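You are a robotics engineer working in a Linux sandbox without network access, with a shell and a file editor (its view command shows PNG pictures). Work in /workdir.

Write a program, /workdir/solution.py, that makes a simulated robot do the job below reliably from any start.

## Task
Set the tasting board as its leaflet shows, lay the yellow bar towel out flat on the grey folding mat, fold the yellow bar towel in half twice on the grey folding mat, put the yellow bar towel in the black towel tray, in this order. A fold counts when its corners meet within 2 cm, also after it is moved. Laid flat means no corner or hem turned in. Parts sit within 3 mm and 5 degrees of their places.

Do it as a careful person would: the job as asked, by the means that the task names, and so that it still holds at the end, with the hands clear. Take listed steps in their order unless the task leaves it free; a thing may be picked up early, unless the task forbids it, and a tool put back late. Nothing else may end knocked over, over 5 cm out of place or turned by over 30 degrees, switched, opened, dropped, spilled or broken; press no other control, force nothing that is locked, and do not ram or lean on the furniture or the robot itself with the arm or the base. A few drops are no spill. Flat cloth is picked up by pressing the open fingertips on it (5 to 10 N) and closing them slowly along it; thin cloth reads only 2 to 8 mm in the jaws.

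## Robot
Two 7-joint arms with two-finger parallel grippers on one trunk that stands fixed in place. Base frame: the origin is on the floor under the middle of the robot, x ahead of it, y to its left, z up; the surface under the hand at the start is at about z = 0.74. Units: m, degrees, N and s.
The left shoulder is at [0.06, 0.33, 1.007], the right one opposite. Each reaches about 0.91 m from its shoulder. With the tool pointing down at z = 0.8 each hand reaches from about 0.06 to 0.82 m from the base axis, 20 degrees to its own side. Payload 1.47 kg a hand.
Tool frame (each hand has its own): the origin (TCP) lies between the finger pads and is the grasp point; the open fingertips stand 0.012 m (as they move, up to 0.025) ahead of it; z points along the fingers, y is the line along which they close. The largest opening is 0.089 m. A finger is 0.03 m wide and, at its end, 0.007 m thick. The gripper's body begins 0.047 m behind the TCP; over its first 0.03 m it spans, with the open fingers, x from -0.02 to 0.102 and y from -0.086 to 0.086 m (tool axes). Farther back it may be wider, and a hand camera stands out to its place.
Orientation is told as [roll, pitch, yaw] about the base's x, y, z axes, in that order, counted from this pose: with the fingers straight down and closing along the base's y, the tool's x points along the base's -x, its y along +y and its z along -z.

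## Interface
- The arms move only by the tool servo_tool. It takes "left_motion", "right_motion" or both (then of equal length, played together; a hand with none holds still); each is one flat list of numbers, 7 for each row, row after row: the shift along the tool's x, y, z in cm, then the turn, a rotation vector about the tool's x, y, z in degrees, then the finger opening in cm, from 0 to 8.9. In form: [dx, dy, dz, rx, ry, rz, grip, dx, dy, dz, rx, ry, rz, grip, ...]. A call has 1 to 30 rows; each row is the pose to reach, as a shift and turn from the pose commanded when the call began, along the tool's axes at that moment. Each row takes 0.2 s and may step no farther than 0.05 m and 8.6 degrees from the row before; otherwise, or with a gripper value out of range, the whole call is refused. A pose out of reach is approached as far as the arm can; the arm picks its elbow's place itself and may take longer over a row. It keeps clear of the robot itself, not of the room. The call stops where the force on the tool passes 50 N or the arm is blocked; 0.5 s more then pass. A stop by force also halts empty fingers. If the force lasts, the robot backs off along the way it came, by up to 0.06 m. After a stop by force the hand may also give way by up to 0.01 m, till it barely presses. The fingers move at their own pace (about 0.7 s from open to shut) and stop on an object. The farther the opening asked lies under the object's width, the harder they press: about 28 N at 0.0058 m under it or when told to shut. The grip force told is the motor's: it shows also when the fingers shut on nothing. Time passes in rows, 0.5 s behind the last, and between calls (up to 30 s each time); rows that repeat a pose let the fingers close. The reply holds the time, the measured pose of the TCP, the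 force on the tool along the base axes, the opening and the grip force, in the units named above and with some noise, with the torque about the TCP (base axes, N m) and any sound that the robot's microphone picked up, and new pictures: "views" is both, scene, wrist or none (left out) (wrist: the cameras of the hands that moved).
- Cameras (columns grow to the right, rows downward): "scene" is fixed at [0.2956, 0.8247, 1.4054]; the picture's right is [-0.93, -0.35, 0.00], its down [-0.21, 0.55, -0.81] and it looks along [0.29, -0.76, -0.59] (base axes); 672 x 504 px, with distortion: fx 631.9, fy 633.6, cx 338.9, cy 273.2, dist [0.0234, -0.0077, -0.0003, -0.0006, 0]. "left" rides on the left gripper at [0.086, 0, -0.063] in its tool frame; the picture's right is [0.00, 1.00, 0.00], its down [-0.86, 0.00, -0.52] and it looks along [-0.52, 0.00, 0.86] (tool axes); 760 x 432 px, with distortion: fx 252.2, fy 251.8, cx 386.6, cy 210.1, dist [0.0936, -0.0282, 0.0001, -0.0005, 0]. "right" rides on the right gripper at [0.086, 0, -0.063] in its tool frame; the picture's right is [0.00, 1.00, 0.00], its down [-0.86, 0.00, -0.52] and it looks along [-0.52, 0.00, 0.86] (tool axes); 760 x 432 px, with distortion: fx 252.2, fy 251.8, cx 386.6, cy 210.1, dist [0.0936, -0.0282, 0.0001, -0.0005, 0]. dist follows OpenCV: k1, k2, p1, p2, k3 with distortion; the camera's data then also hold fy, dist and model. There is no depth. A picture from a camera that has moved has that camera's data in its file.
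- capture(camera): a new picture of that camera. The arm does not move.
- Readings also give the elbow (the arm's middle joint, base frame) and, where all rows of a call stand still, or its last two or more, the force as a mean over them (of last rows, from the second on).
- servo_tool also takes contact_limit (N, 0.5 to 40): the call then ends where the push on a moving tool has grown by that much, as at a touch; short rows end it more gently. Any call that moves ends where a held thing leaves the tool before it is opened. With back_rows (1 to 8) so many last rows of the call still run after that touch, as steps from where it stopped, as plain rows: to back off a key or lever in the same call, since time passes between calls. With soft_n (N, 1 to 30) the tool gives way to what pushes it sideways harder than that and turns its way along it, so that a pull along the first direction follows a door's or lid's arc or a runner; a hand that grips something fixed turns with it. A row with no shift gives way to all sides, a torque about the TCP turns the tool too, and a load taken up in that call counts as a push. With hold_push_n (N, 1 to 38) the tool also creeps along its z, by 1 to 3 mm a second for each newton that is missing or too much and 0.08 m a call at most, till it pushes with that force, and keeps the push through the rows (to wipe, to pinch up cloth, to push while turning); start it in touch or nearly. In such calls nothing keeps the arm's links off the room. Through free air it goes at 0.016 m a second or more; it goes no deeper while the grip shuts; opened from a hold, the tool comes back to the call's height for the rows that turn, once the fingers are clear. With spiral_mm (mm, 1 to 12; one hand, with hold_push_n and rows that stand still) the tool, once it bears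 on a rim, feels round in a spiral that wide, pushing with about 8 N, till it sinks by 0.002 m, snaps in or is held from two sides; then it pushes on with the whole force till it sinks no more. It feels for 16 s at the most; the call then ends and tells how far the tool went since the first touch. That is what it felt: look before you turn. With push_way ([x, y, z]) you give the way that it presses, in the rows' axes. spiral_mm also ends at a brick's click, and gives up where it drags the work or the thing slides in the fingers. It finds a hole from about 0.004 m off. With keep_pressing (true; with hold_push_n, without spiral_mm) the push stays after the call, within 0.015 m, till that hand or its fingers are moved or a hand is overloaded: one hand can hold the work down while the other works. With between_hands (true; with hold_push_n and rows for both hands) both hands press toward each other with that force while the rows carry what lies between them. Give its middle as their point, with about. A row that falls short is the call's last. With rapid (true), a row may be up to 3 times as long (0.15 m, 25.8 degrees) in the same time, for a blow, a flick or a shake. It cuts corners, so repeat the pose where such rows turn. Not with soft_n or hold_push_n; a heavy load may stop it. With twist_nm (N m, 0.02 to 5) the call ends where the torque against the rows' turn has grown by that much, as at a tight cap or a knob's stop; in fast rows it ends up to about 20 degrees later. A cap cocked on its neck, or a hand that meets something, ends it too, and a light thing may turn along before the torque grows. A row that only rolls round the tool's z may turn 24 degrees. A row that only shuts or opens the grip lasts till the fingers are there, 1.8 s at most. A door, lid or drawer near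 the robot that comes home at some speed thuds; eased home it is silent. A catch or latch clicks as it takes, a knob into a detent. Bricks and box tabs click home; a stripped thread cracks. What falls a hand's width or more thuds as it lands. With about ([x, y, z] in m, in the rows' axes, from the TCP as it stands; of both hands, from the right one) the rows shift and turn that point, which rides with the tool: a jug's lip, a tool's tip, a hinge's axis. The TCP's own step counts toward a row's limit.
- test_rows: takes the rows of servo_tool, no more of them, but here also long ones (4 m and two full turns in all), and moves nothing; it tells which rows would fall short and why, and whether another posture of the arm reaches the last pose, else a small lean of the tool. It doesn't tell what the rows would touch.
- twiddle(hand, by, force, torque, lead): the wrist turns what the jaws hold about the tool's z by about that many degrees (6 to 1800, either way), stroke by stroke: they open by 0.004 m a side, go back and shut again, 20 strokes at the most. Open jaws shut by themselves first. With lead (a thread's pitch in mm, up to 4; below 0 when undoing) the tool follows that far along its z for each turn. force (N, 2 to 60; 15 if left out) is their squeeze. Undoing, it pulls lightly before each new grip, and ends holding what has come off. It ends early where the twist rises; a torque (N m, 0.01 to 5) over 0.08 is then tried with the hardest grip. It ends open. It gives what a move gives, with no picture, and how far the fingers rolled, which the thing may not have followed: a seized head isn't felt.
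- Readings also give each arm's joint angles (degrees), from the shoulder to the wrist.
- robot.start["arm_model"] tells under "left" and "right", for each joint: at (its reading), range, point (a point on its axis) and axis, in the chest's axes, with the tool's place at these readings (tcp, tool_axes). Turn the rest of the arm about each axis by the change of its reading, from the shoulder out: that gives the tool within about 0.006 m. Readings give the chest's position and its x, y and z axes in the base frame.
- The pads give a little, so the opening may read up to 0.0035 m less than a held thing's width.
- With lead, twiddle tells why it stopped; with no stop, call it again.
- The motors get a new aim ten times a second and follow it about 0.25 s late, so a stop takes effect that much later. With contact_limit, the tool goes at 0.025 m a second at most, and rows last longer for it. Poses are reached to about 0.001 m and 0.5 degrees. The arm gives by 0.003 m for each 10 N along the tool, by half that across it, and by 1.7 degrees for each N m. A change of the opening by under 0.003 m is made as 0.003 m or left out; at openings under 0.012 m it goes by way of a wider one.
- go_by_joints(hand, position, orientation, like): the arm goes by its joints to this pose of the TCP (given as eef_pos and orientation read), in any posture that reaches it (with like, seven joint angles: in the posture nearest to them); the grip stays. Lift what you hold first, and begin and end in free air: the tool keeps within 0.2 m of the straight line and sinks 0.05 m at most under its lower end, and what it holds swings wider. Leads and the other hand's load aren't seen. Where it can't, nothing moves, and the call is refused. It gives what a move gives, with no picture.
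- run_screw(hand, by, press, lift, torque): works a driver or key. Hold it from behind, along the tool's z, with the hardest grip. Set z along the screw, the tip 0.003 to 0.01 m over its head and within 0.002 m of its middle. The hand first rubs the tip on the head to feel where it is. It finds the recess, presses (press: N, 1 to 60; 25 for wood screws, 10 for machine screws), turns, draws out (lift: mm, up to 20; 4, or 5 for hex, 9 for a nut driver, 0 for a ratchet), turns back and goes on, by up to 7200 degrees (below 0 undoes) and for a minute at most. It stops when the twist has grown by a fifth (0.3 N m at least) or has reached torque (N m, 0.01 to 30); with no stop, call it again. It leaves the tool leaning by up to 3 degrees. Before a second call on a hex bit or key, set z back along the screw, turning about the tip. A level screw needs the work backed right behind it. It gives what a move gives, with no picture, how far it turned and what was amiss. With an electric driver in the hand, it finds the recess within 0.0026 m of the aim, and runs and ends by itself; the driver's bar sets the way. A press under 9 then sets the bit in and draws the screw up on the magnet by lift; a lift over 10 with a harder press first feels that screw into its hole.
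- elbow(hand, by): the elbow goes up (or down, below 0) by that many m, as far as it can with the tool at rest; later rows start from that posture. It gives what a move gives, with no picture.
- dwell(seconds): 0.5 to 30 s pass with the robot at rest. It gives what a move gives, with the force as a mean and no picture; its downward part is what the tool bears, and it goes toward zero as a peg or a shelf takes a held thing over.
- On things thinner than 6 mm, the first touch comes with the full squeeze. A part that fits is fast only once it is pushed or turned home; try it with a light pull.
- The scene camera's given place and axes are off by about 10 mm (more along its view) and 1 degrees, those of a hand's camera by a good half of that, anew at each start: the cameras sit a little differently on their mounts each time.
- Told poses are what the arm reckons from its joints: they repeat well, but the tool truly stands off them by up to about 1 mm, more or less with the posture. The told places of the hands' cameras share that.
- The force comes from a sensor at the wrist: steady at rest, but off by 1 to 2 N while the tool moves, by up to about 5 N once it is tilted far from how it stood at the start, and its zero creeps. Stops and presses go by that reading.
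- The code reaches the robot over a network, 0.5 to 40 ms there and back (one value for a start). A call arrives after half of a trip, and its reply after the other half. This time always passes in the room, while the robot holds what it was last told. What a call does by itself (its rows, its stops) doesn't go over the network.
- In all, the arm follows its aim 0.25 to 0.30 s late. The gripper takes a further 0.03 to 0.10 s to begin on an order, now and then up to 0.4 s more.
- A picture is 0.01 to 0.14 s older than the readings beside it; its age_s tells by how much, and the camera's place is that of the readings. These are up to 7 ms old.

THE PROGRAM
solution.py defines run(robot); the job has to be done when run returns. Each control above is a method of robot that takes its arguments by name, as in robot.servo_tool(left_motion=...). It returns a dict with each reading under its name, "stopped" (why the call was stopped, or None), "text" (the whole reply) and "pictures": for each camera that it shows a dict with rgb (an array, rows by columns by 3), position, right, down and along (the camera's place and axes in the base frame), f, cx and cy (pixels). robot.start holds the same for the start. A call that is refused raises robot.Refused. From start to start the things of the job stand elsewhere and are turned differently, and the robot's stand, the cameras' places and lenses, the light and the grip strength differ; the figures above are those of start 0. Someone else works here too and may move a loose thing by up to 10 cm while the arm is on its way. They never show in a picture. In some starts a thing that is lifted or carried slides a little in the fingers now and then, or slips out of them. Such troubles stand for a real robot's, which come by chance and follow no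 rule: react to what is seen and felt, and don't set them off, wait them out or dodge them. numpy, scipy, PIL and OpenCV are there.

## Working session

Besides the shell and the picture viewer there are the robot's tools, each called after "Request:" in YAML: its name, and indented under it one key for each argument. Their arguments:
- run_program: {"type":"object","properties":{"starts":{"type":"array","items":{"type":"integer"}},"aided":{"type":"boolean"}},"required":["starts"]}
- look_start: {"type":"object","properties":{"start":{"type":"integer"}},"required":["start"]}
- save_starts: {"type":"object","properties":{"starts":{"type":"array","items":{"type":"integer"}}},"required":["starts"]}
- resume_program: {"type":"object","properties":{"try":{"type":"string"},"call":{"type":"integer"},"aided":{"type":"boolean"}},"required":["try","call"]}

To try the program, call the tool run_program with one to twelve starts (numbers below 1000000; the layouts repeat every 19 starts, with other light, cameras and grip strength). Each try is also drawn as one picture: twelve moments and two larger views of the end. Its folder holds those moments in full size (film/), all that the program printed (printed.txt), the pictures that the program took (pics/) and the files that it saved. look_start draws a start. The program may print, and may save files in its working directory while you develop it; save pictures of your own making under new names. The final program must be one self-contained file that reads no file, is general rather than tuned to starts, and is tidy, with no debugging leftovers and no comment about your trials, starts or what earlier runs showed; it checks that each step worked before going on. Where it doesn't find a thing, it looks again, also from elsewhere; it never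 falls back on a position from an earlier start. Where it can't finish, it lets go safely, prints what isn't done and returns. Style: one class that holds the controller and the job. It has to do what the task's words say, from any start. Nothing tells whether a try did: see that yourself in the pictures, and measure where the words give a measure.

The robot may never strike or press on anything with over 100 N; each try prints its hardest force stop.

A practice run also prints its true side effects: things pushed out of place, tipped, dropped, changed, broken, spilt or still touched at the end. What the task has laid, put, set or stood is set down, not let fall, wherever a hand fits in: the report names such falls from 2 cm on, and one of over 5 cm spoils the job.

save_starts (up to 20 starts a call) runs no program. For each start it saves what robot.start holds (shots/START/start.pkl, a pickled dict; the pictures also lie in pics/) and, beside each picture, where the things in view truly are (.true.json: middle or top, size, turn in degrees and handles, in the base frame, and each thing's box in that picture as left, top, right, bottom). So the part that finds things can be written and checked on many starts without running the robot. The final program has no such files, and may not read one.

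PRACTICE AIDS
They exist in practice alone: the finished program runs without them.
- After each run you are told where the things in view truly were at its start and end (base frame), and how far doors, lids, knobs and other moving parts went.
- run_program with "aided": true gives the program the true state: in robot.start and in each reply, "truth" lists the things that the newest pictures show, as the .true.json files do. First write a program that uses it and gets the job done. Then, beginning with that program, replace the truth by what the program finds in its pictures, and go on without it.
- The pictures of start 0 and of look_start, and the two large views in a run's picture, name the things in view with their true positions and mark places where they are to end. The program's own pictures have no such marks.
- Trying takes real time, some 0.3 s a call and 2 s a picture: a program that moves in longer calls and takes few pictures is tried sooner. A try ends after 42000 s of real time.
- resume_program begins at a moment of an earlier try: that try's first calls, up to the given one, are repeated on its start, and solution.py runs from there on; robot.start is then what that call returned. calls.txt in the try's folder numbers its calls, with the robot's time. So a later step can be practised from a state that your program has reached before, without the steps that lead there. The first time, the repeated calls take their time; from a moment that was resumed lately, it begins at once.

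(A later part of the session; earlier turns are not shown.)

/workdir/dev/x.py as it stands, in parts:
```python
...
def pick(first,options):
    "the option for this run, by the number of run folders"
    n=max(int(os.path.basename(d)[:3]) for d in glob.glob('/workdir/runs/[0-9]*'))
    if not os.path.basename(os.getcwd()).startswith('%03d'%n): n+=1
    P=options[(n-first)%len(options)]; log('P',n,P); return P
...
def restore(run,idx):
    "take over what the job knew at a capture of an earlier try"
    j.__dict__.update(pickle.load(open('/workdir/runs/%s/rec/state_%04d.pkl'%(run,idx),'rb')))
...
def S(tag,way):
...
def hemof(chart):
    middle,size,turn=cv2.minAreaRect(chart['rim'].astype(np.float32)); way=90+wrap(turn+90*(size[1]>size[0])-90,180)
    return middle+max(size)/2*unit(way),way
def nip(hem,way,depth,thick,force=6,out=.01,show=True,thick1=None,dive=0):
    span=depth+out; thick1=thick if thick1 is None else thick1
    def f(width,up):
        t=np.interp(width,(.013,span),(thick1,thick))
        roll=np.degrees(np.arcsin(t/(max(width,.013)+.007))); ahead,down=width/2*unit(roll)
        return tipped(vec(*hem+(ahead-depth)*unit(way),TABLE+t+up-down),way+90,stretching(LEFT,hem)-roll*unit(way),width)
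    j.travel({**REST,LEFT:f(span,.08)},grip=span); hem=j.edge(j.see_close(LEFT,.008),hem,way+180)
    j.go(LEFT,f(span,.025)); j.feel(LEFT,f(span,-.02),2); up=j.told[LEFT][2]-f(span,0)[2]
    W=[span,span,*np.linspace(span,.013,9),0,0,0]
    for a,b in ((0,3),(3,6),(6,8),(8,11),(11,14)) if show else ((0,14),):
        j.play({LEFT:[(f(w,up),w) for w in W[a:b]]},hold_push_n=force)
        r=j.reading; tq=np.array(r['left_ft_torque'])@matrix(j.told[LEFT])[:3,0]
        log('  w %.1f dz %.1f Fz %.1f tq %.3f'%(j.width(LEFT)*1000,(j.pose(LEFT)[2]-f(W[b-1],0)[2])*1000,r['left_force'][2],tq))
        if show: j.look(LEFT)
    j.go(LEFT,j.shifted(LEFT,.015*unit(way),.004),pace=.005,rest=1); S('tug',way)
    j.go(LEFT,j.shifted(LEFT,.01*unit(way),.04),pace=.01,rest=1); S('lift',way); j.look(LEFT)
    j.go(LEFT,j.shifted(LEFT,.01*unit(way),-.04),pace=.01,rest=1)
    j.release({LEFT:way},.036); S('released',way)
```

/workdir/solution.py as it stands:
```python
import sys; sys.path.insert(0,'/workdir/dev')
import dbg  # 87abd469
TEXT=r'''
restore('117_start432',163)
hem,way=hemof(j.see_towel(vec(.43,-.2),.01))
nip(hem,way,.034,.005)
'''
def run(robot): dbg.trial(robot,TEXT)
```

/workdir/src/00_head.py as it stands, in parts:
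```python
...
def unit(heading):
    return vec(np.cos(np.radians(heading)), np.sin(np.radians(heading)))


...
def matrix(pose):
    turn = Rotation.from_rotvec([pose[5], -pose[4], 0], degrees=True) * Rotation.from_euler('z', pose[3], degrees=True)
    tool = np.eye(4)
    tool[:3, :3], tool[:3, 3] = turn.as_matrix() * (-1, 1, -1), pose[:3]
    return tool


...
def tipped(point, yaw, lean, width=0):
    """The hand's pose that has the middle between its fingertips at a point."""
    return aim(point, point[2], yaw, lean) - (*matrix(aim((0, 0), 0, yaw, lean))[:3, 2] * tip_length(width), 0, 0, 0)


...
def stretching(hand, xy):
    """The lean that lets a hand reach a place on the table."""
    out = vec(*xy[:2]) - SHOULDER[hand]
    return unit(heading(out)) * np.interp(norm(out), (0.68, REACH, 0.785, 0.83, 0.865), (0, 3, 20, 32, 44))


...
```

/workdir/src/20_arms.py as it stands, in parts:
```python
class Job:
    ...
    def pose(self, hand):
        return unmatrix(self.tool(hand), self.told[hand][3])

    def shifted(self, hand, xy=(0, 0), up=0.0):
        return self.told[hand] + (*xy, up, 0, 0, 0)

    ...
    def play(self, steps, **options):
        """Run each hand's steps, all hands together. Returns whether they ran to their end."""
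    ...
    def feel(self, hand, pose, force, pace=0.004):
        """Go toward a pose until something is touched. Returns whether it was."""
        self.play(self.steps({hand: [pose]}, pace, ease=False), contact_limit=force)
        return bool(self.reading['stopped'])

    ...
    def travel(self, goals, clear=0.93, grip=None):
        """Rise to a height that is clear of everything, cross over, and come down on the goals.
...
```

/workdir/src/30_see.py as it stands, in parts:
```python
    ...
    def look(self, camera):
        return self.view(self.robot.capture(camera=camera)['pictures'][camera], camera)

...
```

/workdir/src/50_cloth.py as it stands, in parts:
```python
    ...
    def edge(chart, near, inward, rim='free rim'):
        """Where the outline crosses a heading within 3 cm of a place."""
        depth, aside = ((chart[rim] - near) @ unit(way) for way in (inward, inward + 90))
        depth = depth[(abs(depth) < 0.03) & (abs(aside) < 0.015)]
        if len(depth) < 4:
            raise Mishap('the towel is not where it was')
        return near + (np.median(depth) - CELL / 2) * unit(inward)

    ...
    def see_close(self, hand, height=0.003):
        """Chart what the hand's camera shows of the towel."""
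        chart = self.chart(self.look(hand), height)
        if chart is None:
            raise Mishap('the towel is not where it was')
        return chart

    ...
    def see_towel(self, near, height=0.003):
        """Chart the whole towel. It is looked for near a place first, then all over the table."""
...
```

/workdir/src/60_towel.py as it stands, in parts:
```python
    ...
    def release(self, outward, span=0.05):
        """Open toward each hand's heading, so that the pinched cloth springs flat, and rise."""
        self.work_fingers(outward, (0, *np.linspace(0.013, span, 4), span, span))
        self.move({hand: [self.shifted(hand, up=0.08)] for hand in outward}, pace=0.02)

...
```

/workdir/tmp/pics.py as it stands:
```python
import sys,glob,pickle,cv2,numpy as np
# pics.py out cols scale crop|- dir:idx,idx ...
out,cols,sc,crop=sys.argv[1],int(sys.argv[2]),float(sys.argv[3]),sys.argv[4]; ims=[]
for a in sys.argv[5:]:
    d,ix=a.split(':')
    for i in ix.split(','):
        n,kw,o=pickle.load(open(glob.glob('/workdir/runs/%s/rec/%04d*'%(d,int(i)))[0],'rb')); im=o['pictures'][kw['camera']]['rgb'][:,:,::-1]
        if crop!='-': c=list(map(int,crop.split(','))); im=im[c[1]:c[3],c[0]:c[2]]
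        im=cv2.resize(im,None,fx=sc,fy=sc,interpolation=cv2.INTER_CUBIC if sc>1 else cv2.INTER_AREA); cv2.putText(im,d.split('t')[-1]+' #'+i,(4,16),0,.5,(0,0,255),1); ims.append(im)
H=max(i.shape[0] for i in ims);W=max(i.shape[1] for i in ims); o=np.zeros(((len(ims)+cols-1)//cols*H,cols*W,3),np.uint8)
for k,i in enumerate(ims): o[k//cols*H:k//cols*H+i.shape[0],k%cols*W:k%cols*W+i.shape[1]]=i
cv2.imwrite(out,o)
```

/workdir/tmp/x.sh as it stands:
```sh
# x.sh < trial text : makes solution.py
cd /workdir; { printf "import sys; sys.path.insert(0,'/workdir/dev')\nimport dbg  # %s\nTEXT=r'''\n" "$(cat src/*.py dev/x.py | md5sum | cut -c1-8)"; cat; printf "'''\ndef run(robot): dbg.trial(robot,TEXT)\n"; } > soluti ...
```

View /workdir/tmp/a.png

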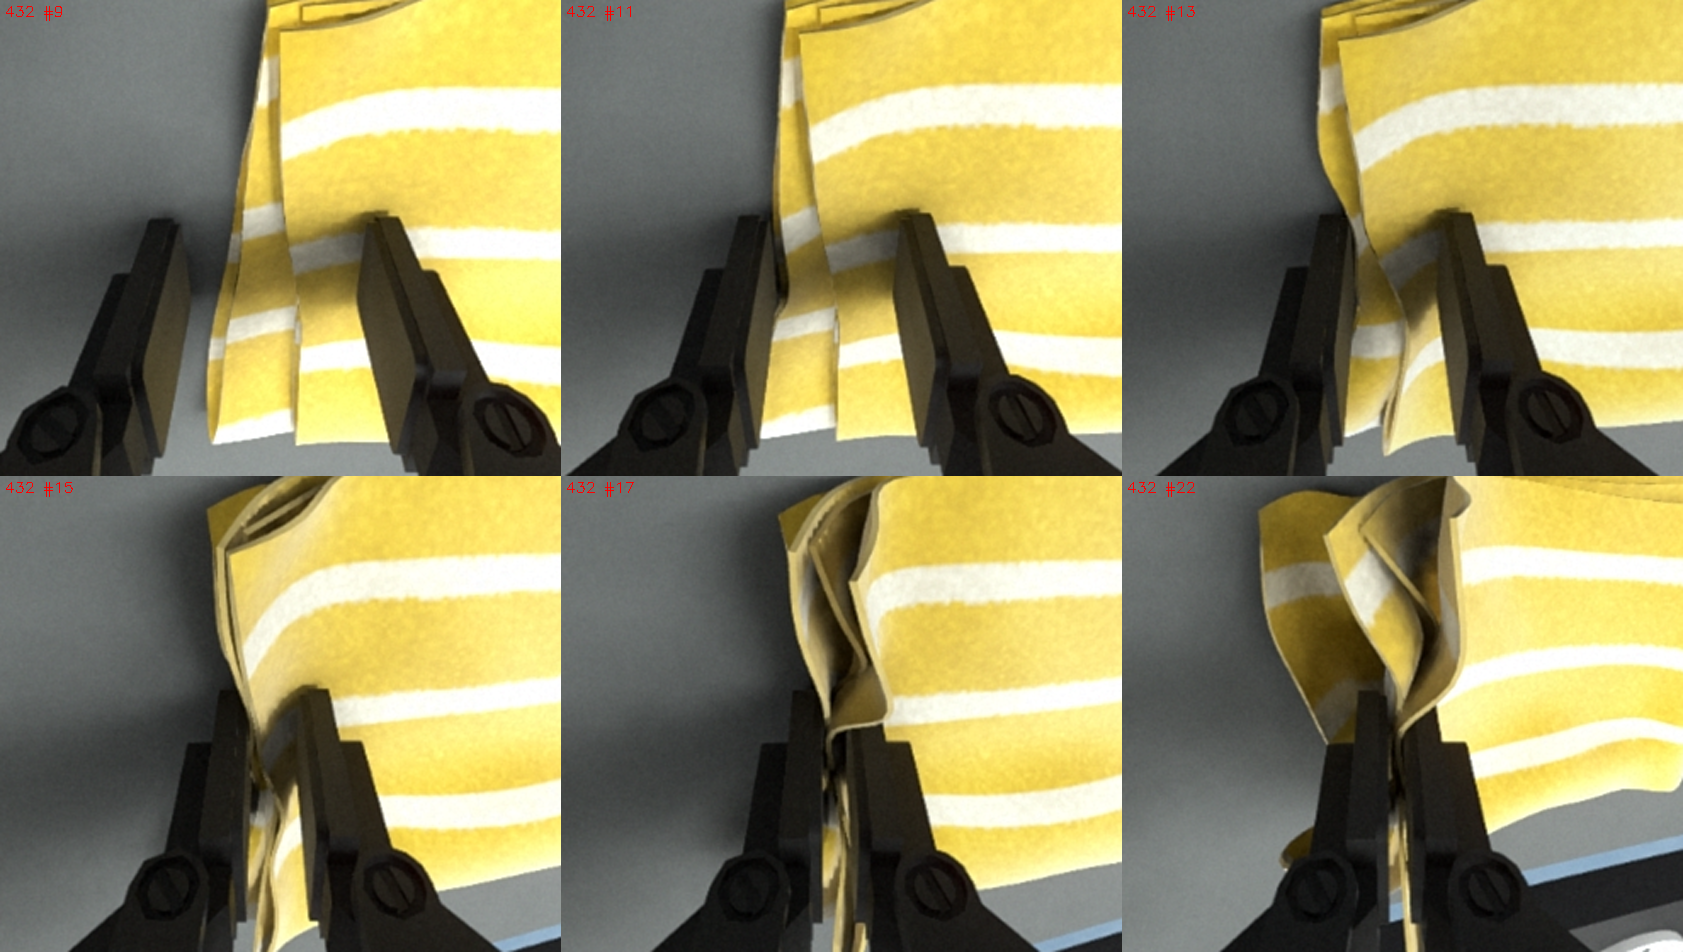

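```bash
cd /workdir && sh tmp/x.sh <<'E'
restore('117_start432',163)
hem,way=hemof(j.see_towel(vec(.43,-.2),.01))
for width,depth in ((.044,.034),(.024,.016)):
  def f(t,up):
    roll=np.degrees(np.arcsin(t/(width+.007))); ahead,down=width/2*unit(roll)
    return tipped(vec(*hem+(ahead-depth)*unit(way),TABLE+t+up-down),way+90,-roll*unit(way),width)
  j.travel({**REST,LEFT:f(.005,.03)},grip=width,clear=0 if width<.03 else .93)
  for t in (.007,.005,.004,.003,.002,.001):
    j.go(LEFT,f(t,.012),rest=3); z=np.array(j.reading['left_ft_torque']),np.array(j.reading['left_force']); j.feel(LEFT,f(t,-.02),1.5); out=[]
    for F in (3,6,12):
        j.play({LEFT:[(j.told[LEFT],width)]*6},hold_push_n=F)
        r=j.reading; X=matrix(j.told[LEFT])[:3]; tq=(np.array(r['left_ft_torque'])-z[0])@X[:,0]; Fv=np.array(r['left_force'])-z[1]
        out.append('F %.1f Fy %.1f dz %.1f lever %.0f'%(Fv[2],Fv@X[:,1],(j.pose(LEFT)[2]-f(t,0)[2])*1000,tq/Fv[2]*1000))
    log('w',width,'t',t,' | '.join(out))
    j.go(LEFT,j.shifted(LEFT,up=.012))
E
```

```text
(no output)
```

Request:
resume_program:
  try: "117_start432"
  call: 163
  aided: false

```text
start 432: the program ran to its end; ended at 489 s after 77 calls; force stops 0; side effects: bar towel is still touched; picture: runs/123_start432/film.png
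truly, at the start (base frame, m): tasting board middle [0.489, 0.162, 0.752], turned -85.0 degrees; orange tasting cup middle [0.283, 0.397, 0.766], turned -84.0 degrees; orange name sign middle [0.321, 0.263, 0.78], turned 1.0 degrees; green tasting cup middle [0.29, 0.081, 0.766], turned 174.0 degrees; green name sign middle [0.362, 0.133, 0.78], turned 158.0 degrees; purple tasting cup middle [0.359, 0.21, 0.766], turned 85.0 degrees; purple name sign middle [0.273, 0.32, 0.78], turned -104.0 degrees; cocoa shaker middle [0.353, 0.076, 0.769], turned -56.0 degrees; yellow bar towel middle [0.676, -0.088, 0.744], its own corners [[0.638, 0.101, 0.741], [0.703, -0.044, 0.743], [0.692, -0.173, 0.743], [0.632, 0.033, 0.742]], 44% lying open; grey folding mat top [0.42, -0.2, 0.74], turned 90.0 degrees; black towel tray inside top [0.67, 0.255, 0.744], turned 90.0 degrees; black towel tray middle [0.67, 0.255, 0.752], turned -90.0 degrees
truly, at the end (base frame, m): tasting board middle [0.489, 0.162, 0.752], turned -85.0 degrees; orange tasting cup middle [0.283, 0.397, 0.766], turned -84.0 degrees; orange name sign middle [0.321, 0.263, 0.78], turned 1.0 degrees; green tasting cup middle [0.29, 0.081, 0.766], turned 174.0 degrees; green name sign middle [0.362, 0.133, 0.78], turned 158.0 degrees; purple tasting cup middle [0.359, 0.21, 0.766], turned 85.0 degrees; purple name sign middle [0.273, 0.32, 0.78], turned -104.0 degrees; cocoa shaker middle [0.353, 0.076, 0.769], turned -56.0 degrees; yellow bar towel middle [0.431, -0.185, 0.745], its own corners [[0.486, -0.086, 0.751], [0.49, -0.09, 0.748], [0.489, -0.084, 0.748], [0.489, -0.084, 0.741]], 27% lying open; grey folding mat top [0.42, -0.2, 0.74], turned 90.0 degrees; black towel tray inside top [0.674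, 0.256, 0.744], turned 89.0 degrees; orange t-shirt middle [0.41, -0.605, 0.749], its own corners (two of the hem, then the upper outer ends) [[0.438, -0.589, 0.748], [0.516, -0.511, 0.755], [0.49, -0.829, 0.741], [0.511, -0.538, 0.748]], the middle of its top edge [0.534, -0.574, 0.742], 46% lying open; black towel tray middle [0.674, 0.256, 0.752], turned -91.0 degrees
```

```bash
cd /workdir && grep -v look runs/123_*/log.txt
```

```text
w 0.044 t 0.007 F 2.5 Fy 0.0 dz -0.8 lever 19 | F 4.9 Fy -0.8 dz -0.9 lever 22 | F 10.9 Fy -2.0 dz -1.2 lever 29
w 0.044 t 0.005 F 2.4 Fy -0.4 dz -0.8 lever 11 | F 6.3 Fy -1.1 dz -0.9 lever 22 | F 10.6 Fy -2.7 dz -1.1 lever 27
w 0.044 t 0.004 F 2.4 Fy 0.3 dz -0.7 lever -34 | F 4.9 Fy -0.7 dz -0.8 lever 0 | F 12.5 Fy -3.1 dz -1.0 lever 15
w 0.044 t 0.003 F 3.1 Fy -0.0 dz 0.5 lever -5 | F 5.3 Fy 0.4 dz -0.2 lever -24 | F 11.3 Fy -0.8 dz -0.6 lever -1
w 0.044 t 0.002 F 3.0 Fy -1.0 dz 1.4 lever -46 | F 5.2 Fy 0.1 dz 0.4 lever -34 | F 11.8 Fy 0.3 dz -0.5 lever -8
w 0.044 t 0.001 F 3.1 Fy 0.4 dz 2.5 lever -7 | F 5.4 Fy 0.4 dz 1.8 lever -19 | F 12.2 Fy 1.7 dz -0.4 lever -9
w 0.024 t 0.007 F 2.8 Fy -0.4 dz -0.7 lever 35 | F 4.6 Fy -0.6 dz -0.7 lever 26 | F 10.9 Fy -1.5 dz -0.7 lever 25
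w 0.024 t 0.005 F 2.7 Fy -0.3 dz -1.0 lever -11 | F 4.8 Fy -0.8 dz -1.0 lever 3 | F 10.9 Fy -2.0 dz -1.1 lever 16
w 0.024 t 0.004 F 2.3 Fy 0.3 dz -0.3 lever -35 | F 5.0 Fy -0.7 dz -0.6 lever -12 | F 11.1 Fy -2.8 dz -0.7 lever 8
w 0.024 t 0.003 F 2.6 Fy 0.8 dz 0.5 lever -30 | F 5.6 Fy -0.0 dz 0.0 lever -21 | F 10.9 Fy 0.1 dz -0.5 lever -12
w 0.024 t 0.002 F 3.1 Fy -0.6 dz 1.6 lever -9 | F 5.4 Fy -0.1 dz 1.0 lever -17 | F 11.8 Fy 1.8 dz -0.1 lever -18
w 0.024 t 0.001 F 2.8 Fy 0.2 dz 2.8 lever -22 | F 5.6 Fy -0.5 dz 2.3 lever -25 | F 12.0 Fy 1.9 dz 0.6 lever -22
```

```bash
cd /workdir && sh tmp/x.sh <<'E'
restore('117_start432',163)
P=pick(124,[(.034,.0035,11),(.026,.0035,11),(.044,.0035,11)])
for k in range(2):
    hem,way=hemof(j.see_towel(vec(.43,-.2),.01))
    nip(hem,way,*P,show=not k)
E
```

```text
(no output)
```

Request:
resume_program:
  try: "117_start432"
  call: 163
  aided: true

```text
start 432: the program ran to its end; ended at 431 s after 44 calls; force stops 0; side effects: none; picture: runs/124_start432/film.png
truly, at the start (base frame, m): tasting board middle [0.489, 0.162, 0.752], turned -85.0 degrees; orange tasting cup middle [0.283, 0.397, 0.766], turned -84.0 degrees; orange name sign middle [0.321, 0.263, 0.78], turned 1.0 degrees; green tasting cup middle [0.29, 0.081, 0.766], turned 174.0 degrees; green name sign middle [0.362, 0.133, 0.78], turned 158.0 degrees; purple tasting cup middle [0.359, 0.21, 0.766], turned 85.0 degrees; purple name sign middle [0.273, 0.32, 0.78], turned -104.0 degrees; cocoa shaker middle [0.353, 0.076, 0.769], turned -56.0 degrees; yellow bar towel middle [0.676, -0.088, 0.744], its own corners [[0.638, 0.101, 0.741], [0.703, -0.044, 0.743], [0.692, -0.173, 0.743], [0.632, 0.033, 0.742]], 44% lying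 open; grey folding mat top [0.42, -0.2, 0.74], turned 90.0 degrees; black towel tray inside top [0.67, 0.255, 0.744], turned 90.0 degrees; black towel tray middle [0.67, 0.255, 0.752], turned -90.0 degrees
truly, at the end (base frame, m): tasting board middle [0.489, 0.162, 0.752], turned -85.0 degrees; orange tasting cup middle [0.283, 0.397, 0.766], turned -84.0 degrees; orange name sign middle [0.321, 0.263, 0.78], turned 1.0 degrees; green tasting cup middle [0.29, 0.081, 0.766], turned 174.0 degrees; green name sign middle [0.362, 0.133, 0.78], turned 158.0 degrees; purple tasting cup middle [0.359, 0.21, 0.766], turned 85.0 degrees; purple name sign middle [0.273, 0.32, 0.78], turned -104.0 degrees; cocoa shaker middle [0.353, 0.076, 0.769], turned -56.0 degrees; yellow bar towel middle [0.425, -0.098, 0.745], its own corners [[0.482, 0.002, 0.753], [0.476, 0.001, 0.746], [0.48, 0.01, 0.744], [0.474, 0.004, 0.741]], 26% lying open; grey folding mat top [0.42, -0.2, 0.74], turned 90.0 degrees; black towel tray inside top [0.674, 0.256, 0.744], turned 89.0 degrees; orange t-shirt middle [0.41, -0.605, 0.749], its own corners (two of the hem, then the upper outer ends) [[0.438, -0.589, 0.748], [0.516, -0.511, 0.755], [0.49, -0.829, 0.741], [0.511, -0.538, 0.748]], the middle of its top edge [0.534, -0.574, 0.742], 46% lying open; black towel tray middle [0.674, 0.256, 0.752], turned -91.0 degrees
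```

Request:
resume_program:
  try: "117_start432"
  call: 163
  aided: true

```text
start 432: the program ran to its end; ended at 432 s after 44 calls; force stops 0; side effects: none; picture: runs/125_start432/film.png
truly, at the start (base frame, m): tasting board middle [0.489, 0.162, 0.752], turned -85.0 degrees; orange tasting cup middle [0.283, 0.397, 0.766], turned -84.0 degrees; orange name sign middle [0.321, 0.263, 0.78], turned 1.0 degrees; green tasting cup middle [0.29, 0.081, 0.766], turned 174.0 degrees; green name sign middle [0.362, 0.133, 0.78], turned 158.0 degrees; purple tasting cup middle [0.359, 0.21, 0.766], turned 85.0 degrees; purple name sign middle [0.273, 0.32, 0.78], turned -104.0 degrees; cocoa shaker middle [0.353, 0.076, 0.769], turned -56.0 degrees; yellow bar towel middle [0.676, -0.088, 0.744], its own corners [[0.638, 0.101, 0.741], [0.703, -0.044, 0.743], [0.692, -0.173, 0.743], [0.632, 0.033, 0.742]], 44% lying open; grey folding mat top [0.42, -0.2, 0.74], turned 90.0 degrees; black towel tray inside top [0.67, 0.255, 0.744], turned 90.0 degrees; black towel tray middle [0.67, 0.255, 0.752], turned -90.0 degrees
truly, at the end (base frame, m): tasting board middle [0.489, 0.162, 0.752], turned -85.0 degrees; orange tasting cup middle [0.283, 0.397, 0.766], turned -84.0 degrees; orange name sign middle [0.321, 0.263, 0.78], turned 1.0 degrees; green tasting cup middle [0.29, 0.081, 0.766], turned 174.0 degrees; green name sign middle [0.362, 0.133, 0.78], turned 158.0 degrees; purple tasting cup middle [0.359, 0.21, 0.766], turned 85.0 degrees; purple name sign middle [0.273, 0.32, 0.78], turned -104.0 degrees; cocoa shaker middle [0.353, 0.076, 0.769], turned -56.0 degrees; yellow bar towel middle [0.431, -0.095, 0.745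], its own corners [[0.484, 0.006, 0.753], [0.484, 0.004, 0.747], [0.477, 0.015, 0.75], [0.487, 0.007, 0.741]], 27% lying open; grey folding mat top [0.42, -0.2, 0.74], turned 90.0 degrees; black towel tray inside top [0.674, 0.256, 0.744], turned 89.0 degrees; orange t-shirt middle [0.41, -0.605, 0.749], its own corners (two of the hem, then the upper outer ends) [[0.438, -0.589, 0.748], [0.516, -0.511, 0.755], [0.49, -0.829, 0.741], [0.511, -0.538, 0.748]], the middle of its top edge [0.534, -0.574, 0.742], 46% lying open; black towel tray middle [0.674, 0.256, 0.752], turned -91.0 degrees
```

Request:
resume_program:
  try: "117_start432"
  call: 163
  aided: true

```text
start 432: the program ran to its end; ended at 432 s after 44 calls; force stops 0; side effects: none; picture: runs/126_start432/film.png
truly, at the start (base frame, m): tasting board middle [0.489, 0.162, 0.752], turned -85.0 degrees; orange tasting cup middle [0.283, 0.397, 0.766], turned -84.0 degrees; orange name sign middle [0.321, 0.263, 0.78], turned 1.0 degrees; green tasting cup middle [0.29, 0.081, 0.766], turned 174.0 degrees; green name sign middle [0.362, 0.133, 0.78], turned 158.0 degrees; purple tasting cup middle [0.359, 0.21, 0.766], turned 85.0 degrees; purple name sign middle [0.273, 0.32, 0.78], turned -104.0 degrees; cocoa shaker middle [0.353, 0.076, 0.769], turned -56.0 degrees; yellow bar towel middle [0.676, -0.088, 0.744], its own corners [[0.638, 0.101, 0.741], [0.703, -0.044, 0.743], [0.692, -0.173, 0.743], [0.632, 0.033, 0.742]], 44% lying open; grey folding mat top [0.42, -0.2, 0.74], turned 90.0 degrees; black towel tray inside top [0.67, 0.255, 0.744], turned 90.0 degrees; black towel tray middle [0.67, 0.255, 0.752], turned -90.0 degrees
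truly, at the end (base frame, m): tasting board middle [0.489, 0.162, 0.752], turned -85.0 degrees; orange tasting cup middle [0.283, 0.397, 0.766], turned -84.0 degrees; orange name sign middle [0.321, 0.263, 0.78], turned 1.0 degrees; green tasting cup middle [0.29, 0.081, 0.766], turned 174.0 degrees; green name sign middle [0.362, 0.133, 0.78], turned 158.0 degrees; purple tasting cup middle [0.359, 0.21, 0.766], turned 85.0 degrees; purple name sign middle [0.273, 0.32, 0.78], turned -104.0 degrees; cocoa shaker middle [0.353, 0.076, 0.769], turned -56.0 degrees; yellow bar towel middle [0.423, -0.138, 0.746], its own corners [[0.481, -0.045, 0.763], [0.481, -0.043, 0.75], [0.483, -0.034, 0.746], [0.482, -0.037, 0.741]], 26% lying open; grey folding mat top [0.42, -0.2, 0.74], turned 90.0 degrees; black towel tray inside top [0.674, 0.256, 0.744], turned 89.0 degrees; orange t-shirt middle [0.41, -0.605, 0.749], its own corners (two of the hem, then the upper outer ends) [[0.438, -0.589, 0.748], [0.516, -0.511, 0.755], [0.49, -0.829, 0.741], [0.511, -0.538, 0.748]], the middle of its top edge [0.534, -0.574, 0.742], 46% lying open; black towel tray middle [0.674, 0.256, 0.752], turned -91.0 degrees
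```

```bash
cd /workdir && for n in 124 125 126; do grep -v look runs/${n}_*/log.txt | sed 's/ F \[.*//'; done; python tmp/pics.py tmp/a.png 5 1.05 230,120,560,400 124_start432:11,13,15,17,22 125_start432:11,13,15,17,22 126_start432:11,13,15,17,22
```

```text
P 124 (0.034, 0.0035, 11)
  w 45.2 dz -0.7 Fz 10.8 tq 0.104
  w 31.5 dz -0.9 Fz 11.1 tq 0.025
  w 24.3 dz -0.9 Fz 11.0 tq 0.068
  w 13.1 dz -0.3 Fz 11.8 tq 0.093
  w 5.1 dz -0.1 Fz 10.5 tq 0.029
#19 S tug [478 -96 755] al [-29   7  14   7] lat [ 4  2  0 -7] z [36  9 13  1] max 51 w 3.6 44.1
#21 S lift [480 -84 779] al [-23   1   7  14] lat [-2  5 -2 -1] z [59 44 47  7] max 63 w 3.6 44.1
#26 S released [485 -43 746] al [-2 -4  7 -1] lat [ 0  3  0 -3] z [15  5  4  1] max 14 w 35.5 44.1
  w 4.7 dz -0.4 Fz 11.0 tq 0.049
#37 S tug [475 -40 754] al [-24   3  15   5] lat [-2  3 -4  3] z [38  7  8  1] max 49 w 4.7 43.5
#39 S lift [478 -27 779] al [-13  -3   4  12] lat [-8  1 -6 13] z [57 43 47  8] max 58 w 4.4 43.5
#44 S released [478   4 746] al [-2 -3  6  0] lat [-4  2 -2  4] z [13  6  4  1] max 14 w 36.5 43.5
P 125 (0.026, 0.0035, 11)
  w 37.2 dz -0.9 Fz 11.2 tq 0.069
  w 27.9 dz -0.7 Fz 11.8 tq 0.012
  w 20.7 dz -0.7 Fz 10.5 tq -0.080
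  w 14.4 dz -0.2 Fz 10.2 tq -0.030
  w 6.8 dz 0.7 Fz 10.1 tq -0.026
#19 S tug [479 -87 751] al [ 0 -3  2  1] lat [-2 -2  1  3] z [22 10 11  1] max 21 w 6.8 35.9
#21 S lift [479 -73 771] al [-12   1   4   8] lat [ 1 -1 -3  2] z [62 26 28  6] max 59 w 2.5 35.9
#26 S released [484 -48 746] al [ 0 -5  5  0] lat [ 1 -1  1 -1] z [10  7  7  1] max 9 w 35.5 35.9
  w 6.5 dz -0.1 Fz 10.6 tq -0.000
#37 S tug [463 -56 768] al [-10  -4  -8  22] lat [  4  -1  11 -14] z [40 37 32  4] max 51 w 3.6 35.9
#39 S lift [467 -44 794] al [-14  -6  -7  27] lat [  7  -4  11 -15] z [76 69 71  2] max 87 w 3.2 35.9
#44 S released [483   8 748] al [-2 -4  7 -1] lat [-1 -1  6 -4] z [13  7 10  1] max 15 w 36.5 35.9
P 126 (0.044, 0.0035, 11)
  w 54.3 dz -0.5 Fz 10.6 tq 0.206
  w 35.9 dz -0.7 Fz 11.5 tq 0.116
  w 26.8 dz -1.0 Fz 9.6 tq 0.109
  w 14.8 dz -0.3 Fz 12.2 tq 0.166
  w 9.7 dz -0.0 Fz 10.8 tq -0.053
#19 S tug [ 483 -109  759] al [-22   3  10   9] lat [ 7 -1 -3 -3] z [39 19 16  1] max 49 w 8.7 54.0
#21 S lift [ 484 -100  792] al [-26   0  14  12] lat [ 3 -2 -1  0] z [66 56 49 35] max 49 w 7.6 54.0
#26 S released [485 -65 748] al [-3 -5  4  3] lat [ 3 -1 -2  0] z [22  7  3  1] max 22 w 35.5 54.0
  w 7.6 dz -1.4 Fz 9.4 tq -0.009
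#37 S tug [476 -83 767] al [-29   1  16  12] lat [ 4 -2  0 -1] z [41 32 24 12] max 50 w 6.8 54.0
#39 S lift [479 -71 804] al [-22  -1  13   9] lat [ 0 -1  1  0] z [77 68 62 50] max 41 w 6.5 54.0
#44 S released [482 -40 750] al [-5 -3  6  3] lat [ 1  1 -1  0] z [23 10  6  1] max 23 w 35.5 54.0
```

View /workdir/tmp/a.png

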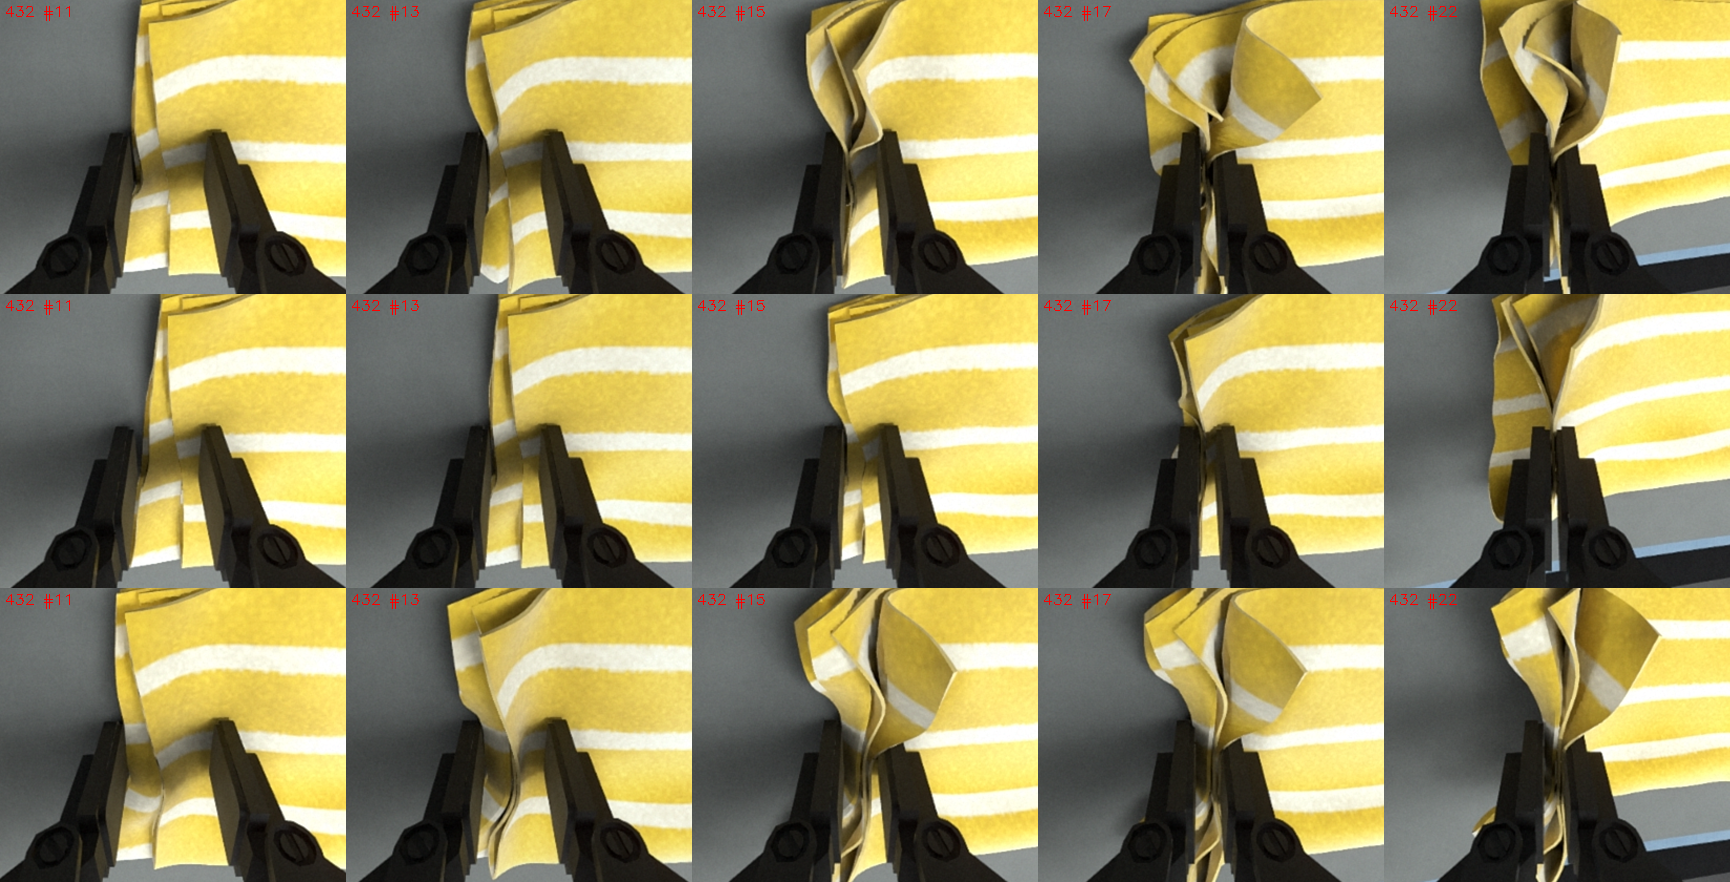

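```bash
cd /workdir && sh tmp/x.sh <<'E'
restore('117_start432',163)
P=pick(127,[(.034,.0015,18),(.028,.0015,18),(.034,.0005,25)])
for k in range(2):
    hem,way=hemof(j.see_towel(vec(.43,-.2),.01))
    nip(hem,way,*P,show=not k)
E
```

```text
(no output)
```

Request:
resume_program:
  try: "117_start432"
  call: 163
  aided: true

```text
start 432: the program ran to its end; ended at 432 s after 44 calls; force stops 0; side effects: none; picture: runs/127_start432/film.png
truly, at the start (base frame, m): tasting board middle [0.489, 0.162, 0.752], turned -85.0 degrees; orange tasting cup middle [0.283, 0.397, 0.766], turned -84.0 degrees; orange name sign middle [0.321, 0.263, 0.78], turned 1.0 degrees; green tasting cup middle [0.29, 0.081, 0.766], turned 174.0 degrees; green name sign middle [0.362, 0.133, 0.78], turned 158.0 degrees; purple tasting cup middle [0.359, 0.21, 0.766], turned 85.0 degrees; purple name sign middle [0.273, 0.32, 0.78], turned -104.0 degrees; cocoa shaker middle [0.353, 0.076, 0.769], turned -56.0 degrees; yellow bar towel middle [0.676, -0.088, 0.744], its own corners [[0.638, 0.101, 0.741], [0.703, -0.044, 0.743], [0.692, -0.173, 0.743], [0.632, 0.033, 0.742]], 44% lying open; grey folding mat top [0.42, -0.2, 0.74], turned 90.0 degrees; black towel tray inside top [0.67, 0.255, 0.744], turned 90.0 degrees; black towel tray middle [0.67, 0.255, 0.752], turned -90.0 degrees
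truly, at the end (base frame, m): tasting board middle [0.489, 0.162, 0.752], turned -85.0 degrees; orange tasting cup middle [0.283, 0.397, 0.766], turned -84.0 degrees; orange name sign middle [0.321, 0.263, 0.78], turned 1.0 degrees; green tasting cup middle [0.29, 0.081, 0.766], turned 174.0 degrees; green name sign middle [0.362, 0.133, 0.78], turned 158.0 degrees; purple tasting cup middle [0.359, 0.21, 0.766], turned 85.0 degrees; purple name sign middle [0.273, 0.32, 0.78], turned -104.0 degrees; cocoa shaker middle [0.353, 0.076, 0.769], turned -56.0 degrees; yellow bar towel middle [0.434, -0.123, 0.746], its own corners [[0.475, -0.019, 0.765], [0.476, -0.023, 0.758], [0.473, -0.019, 0.745], [0.486, -0.024, 0.741]], 26% lying open; grey folding mat top [0.42, -0.2, 0.74], turned 90.0 degrees; black towel tray inside top [0.674, 0.256, 0.744], turned 89.0 degrees; orange t-shirt middle [0.41, -0.605, 0.749], its own corners (two of the hem, then the upper outer ends) [[0.438, -0.589, 0.748], [0.516, -0.511, 0.755], [0.49, -0.829, 0.741], [0.511, -0.538, 0.748]], the middle of its top edge [0.534, -0.574, 0.742], 46% lying open; black towel tray middle [0.674, 0.256, 0.752], turned -91.0 degrees
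```

Request:
resume_program:
  try: "117_start432"
  call: 163
  aided: true

```text
start 432: the program ran to its end; ended at 433 s after 44 calls; force stops 0; side effects: none; picture: runs/128_start432/film.png
truly, at the start (base frame, m): tasting board middle [0.489, 0.162, 0.752], turned -85.0 degrees; orange tasting cup middle [0.283, 0.397, 0.766], turned -84.0 degrees; orange name sign middle [0.321, 0.263, 0.78], turned 1.0 degrees; green tasting cup middle [0.29, 0.081, 0.766], turned 174.0 degrees; green name sign middle [0.362, 0.133, 0.78], turned 158.0 degrees; purple tasting cup middle [0.359, 0.21, 0.766], turned 85.0 degrees; purple name sign middle [0.273, 0.32, 0.78], turned -104.0 degrees; cocoa shaker middle [0.353, 0.076, 0.769], turned -56.0 degrees; yellow bar towel middle [0.676, -0.088, 0.744], its own corners [[0.638, 0.101, 0.741], [0.703, -0.044, 0.743], [0.692, -0.173, 0.743], [0.632, 0.033, 0.742]], 44% lying open; grey folding mat top [0.42, -0.2, 0.74], turned 90.0 degrees; black towel tray inside top [0.67, 0.255, 0.744], turned 90.0 degrees; black towel tray middle [0.67, 0.255, 0.752], turned -90.0 degrees
truly, at the end (base frame, m): tasting board middle [0.489, 0.162, 0.752], turned -85.0 degrees; orange tasting cup middle [0.283, 0.397, 0.766], turned -84.0 degrees; orange name sign middle [0.321, 0.263, 0.78], turned 1.0 degrees; green tasting cup middle [0.29, 0.081, 0.766], turned 174.0 degrees; green name sign middle [0.362, 0.133, 0.78], turned 158.0 degrees; purple tasting cup middle [0.359, 0.21, 0.766], turned 85.0 degrees; purple name sign middle [0.273, 0.32, 0.78], turned -104.0 degrees; cocoa shaker middle [0.353, 0.076, 0.769], turned -56.0 degrees; yellow bar towel middle [0.427, -0.119, 0.745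], its own corners [[0.477, -0.017, 0.751], [0.476, -0.02, 0.741], [0.47, -0.012, 0.753], [0.47, -0.014, 0.741]], 26% lying open; grey folding mat top [0.42, -0.2, 0.74], turned 90.0 degrees; black towel tray inside top [0.674, 0.256, 0.744], turned 89.0 degrees; orange t-shirt middle [0.41, -0.605, 0.749], its own corners (two of the hem, then the upper outer ends) [[0.438, -0.589, 0.748], [0.516, -0.511, 0.755], [0.49, -0.829, 0.741], [0.511, -0.538, 0.748]], the middle of its top edge [0.534, -0.574, 0.742], 46% lying open; black towel tray middle [0.674, 0.256, 0.752], turned -91.0 degrees
```

```bash
cd /workdir && for n in 127 128; do grep -v look runs/${n}_*/log.txt | sed 's/ F \[.*//'; done; python tmp/pics.py tmp/a.png 5 1.05 230,120,560,400 127_start432:11,13,15,17,22 128_start432:11,13,15,17,22
```

```text
P 127 (0.034, 0.0015, 18)
  w 46.0 dz -0.4 Fz 15.1 tq -0.018
  w 32.5 dz -0.6 Fz 19.5 tq -0.024
  w 26.0 dz -0.9 Fz 17.1 tq 0.073
  w 13.7 dz 0.9 Fz 17.4 tq 0.007
  w 4.7 dz 1.7 Fz 18.6 tq -0.063
#19 S tug [466 -94 768] al [-16  -3   3  16] lat [  4   0   9 -13] z [44 35 29  2] max 55 w 3.6 44.5
#21 S lift [466 -85 791] al [-24   1   0  23] lat [  7  -1   7 -13] z [74 65 64  1] max 89 w 3.6 44.5
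#26 S released [481 -54 744] al [ 3 -3  5 -5] lat [ 2  0  6 -8] z [8 4 4 1] max 17 w 35.5 44.5
  w 6.1 dz 1.4 Fz 18.1 tq -0.057
#37 S tug [463 -70 765] al [-15   5   0  10] lat [10  1 -8 -3] z [43 37 20  1] max 50 w 4.0 43.5
#39 S lift [465 -59 790] al [-20  -5  -4  28] lat [ 16   2  -3 -15] z [74 72 54  1] max 92 w 3.6 43.5
#44 S released [478 -21 752] al [ 3 -1  3 -4] lat [ 2  2  4 -8] z [25 18  5  1] max 26 w 36.9 43.5
P 128 (0.028, 0.0015, 18)
  w 40.1 dz -0.4 Fz 13.6 tq -0.166
  w 22.0 dz 0.1 Fz 19.3 tq -0.026
  w 23.9 dz -0.6 Fz 15.5 tq -0.013
  w 15.6 dz 0.6 Fz 21.6 tq -0.025
  w 4.7 dz 1.4 Fz 18.7 tq 0.042
#19 S tug [462 -93 770] al [-7  2 -5 10] lat [-5 -4  8  1] z [44 34 37  5] max 42 w 4.0 38.0
#21 S lift [462 -81 796] al [-12  -7  -8  27] lat [-5 -8  6  7] z [74 64 70 15] max 71 w 4.0 38.0
#26 S released [477 -46 746] al [-1 -6  4  4] lat [-6 -6  3  9] z [ 9  1 13  1] max 18 w 36.5 38.0
  w 4.0 dz 1.4 Fz 17.4 tq -0.051
#37 S tug [464 -60 762] al [-11   4  -3   9] lat [-7 -6  0 12] z [38 15 23 11] max 38 w 4.0 37.6
#39 S lift [466 -42 784] al [-10  -3  -8  21] lat [-7 -3  4  6] z [67 49 57  2] max 73 w 3.6 37.6
#44 S released [473 -16 746] al [-2 -5  4  2] lat [-4 -2  3  3] z [11  1 13  1] max 15 w 34.4 37.6
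```

View /workdir/tmp/a.png

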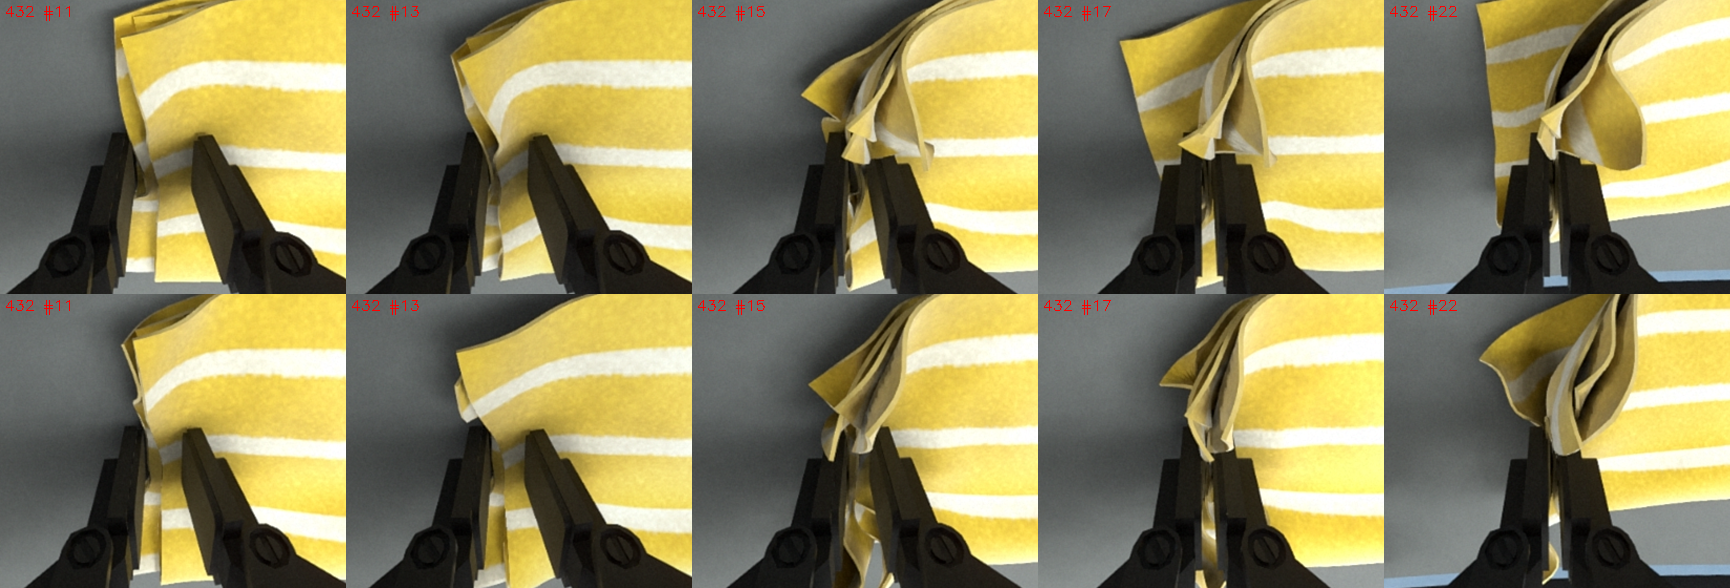

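```bash
cd /workdir && cat >> dev/x.py <<'E'
def nip2(hem,way,depth,T=(.004,.0045,.0038),force=10,dive=.001,out=.01,show=True):
    span=depth+out
    def f(width,up):
        w=max(width,.005); t=np.interp(w,(.005,.013,.03),T)
        roll=np.degrees(np.arcsin(t/(w+.007))); ahead,down=w/2*unit(roll)
        return tipped(vec(*hem+(ahead-depth)*unit(way),TABLE+t+up-down-dive*(width==0)),way+90,stretching(LEFT,hem)-roll*unit(way),w)
    j.travel({**REST,LEFT:f(span,.08)},grip=span); hem=j.edge(j.see_close(LEFT,.008),hem,way+180)
    j.go(LEFT,f(span,.025)); j.feel(LEFT,f(span,-.02),2); up=j.told[LEFT][2]-f(span,0)[2]
    W=[span,span,*np.linspace(span,.013,9),0,0,0]
    j.play({LEFT:[(f(w,up),w) for w in W]},hold_push_n=force)
    r=j.reading; tq=np.array(r['left_ft_torque'])@matrix(j.told[LEFT])[:3,0]
    log('  w %.1f dz %.1f Fz %.1f tq %.3f'%(j.width(LEFT)*1000,(j.pose(LEFT)[2]-f(.005,0)[2])*1000,r['left_force'][2],tq)); j.look(LEFT)
    j.go(LEFT,j.shifted(LEFT,.015*unit(way),.004),pace=.005,rest=1); w=j.width(LEFT)
    j.go(LEFT,j.shifted(LEFT,.01*unit(way),.04),pace=.01,rest=1); S('lift %.1f'%(w*1000),way); j.look(LEFT)
    j.go(LEFT,j.shifted(LEFT,.01*unit(way),-.04),pace=.01,rest=1)
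    j.release({LEFT:way},.036); S('released',way)
E
sh tmp/x.sh <<'E'
restore('117_start432',163)
P=pick(129,[(.034,),(.028,)])
for k in range(3):
    hem,way=hemof(j.see_towel(vec(.43,-.2),.01))
    nip2(hem,way,*P)
E
```

```text
(no output)
```

Request:
resume_program:
  try: "117_start432"
  call: 163
  aided: true

```text
start 432: the program ran to its end; ended at 463 s after 54 calls; force stops 0; side effects: none; picture: runs/129_start432/film.png
truly, at the start (base frame, m): tasting board middle [0.489, 0.162, 0.752], turned -85.0 degrees; orange tasting cup middle [0.283, 0.397, 0.766], turned -84.0 degrees; orange name sign middle [0.321, 0.263, 0.78], turned 1.0 degrees; green tasting cup middle [0.29, 0.081, 0.766], turned 174.0 degrees; green name sign middle [0.362, 0.133, 0.78], turned 158.0 degrees; purple tasting cup middle [0.359, 0.21, 0.766], turned 85.0 degrees; purple name sign middle [0.273, 0.32, 0.78], turned -104.0 degrees; cocoa shaker middle [0.353, 0.076, 0.769], turned -56.0 degrees; yellow bar towel middle [0.676, -0.088, 0.744], its own corners [[0.638, 0.101, 0.741], [0.703, -0.044, 0.743], [0.692, -0.173, 0.743], [0.632, 0.033, 0.742]], 44% lying open; grey folding mat top [0.42, -0.2, 0.74], turned 90.0 degrees; black towel tray inside top [0.67, 0.255, 0.744], turned 90.0 degrees; black towel tray middle [0.67, 0.255, 0.752], turned -90.0 degrees
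truly, at the end (base frame, m): tasting board middle [0.494, 0.184, 0.752], turned -86.0 degrees; orange tasting cup middle [0.283, 0.397, 0.766], turned -84.0 degrees; orange name sign middle [0.321, 0.263, 0.78], turned 1.0 degrees; green tasting cup middle [0.29, 0.081, 0.766], turned 174.0 degrees; green name sign middle [0.362, 0.133, 0.78], turned 158.0 degrees; purple tasting cup middle [0.359, 0.21, 0.766], turned 85.0 degrees; purple name sign middle [0.273, 0.32, 0.78], turned -104.0 degrees; cocoa shaker middle [0.353, 0.076, 0.769], turned -56.0 degrees; yellow bar towel middle [0.428, -0.047, 0.745], its own corners [[0.5, 0.044, 0.75], [0.498, 0.044, 0.747], [0.504, 0.048, 0.746], [0.503, 0.04, 0.741]], 27% lying open; grey folding mat top [0.42, -0.2, 0.74], turned 90.0 degrees; black towel tray inside top [0.674, 0.256, 0.744], turned 89.0 degrees; black towel tray middle [0.674, 0.256, 0.752], turned -91.0 degrees; orange t-shirt middle [0.41, -0.605, 0.749], its own corners (two of the hem, then the upper outer ends) [[0.438, -0.589, 0.748], [0.516, -0.511, 0.755], [0.49, -0.829, 0.741], [0.511, -0.538, 0.748]], the middle of its top edge [0.534, -0.574, 0.742], 46% lying open
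```

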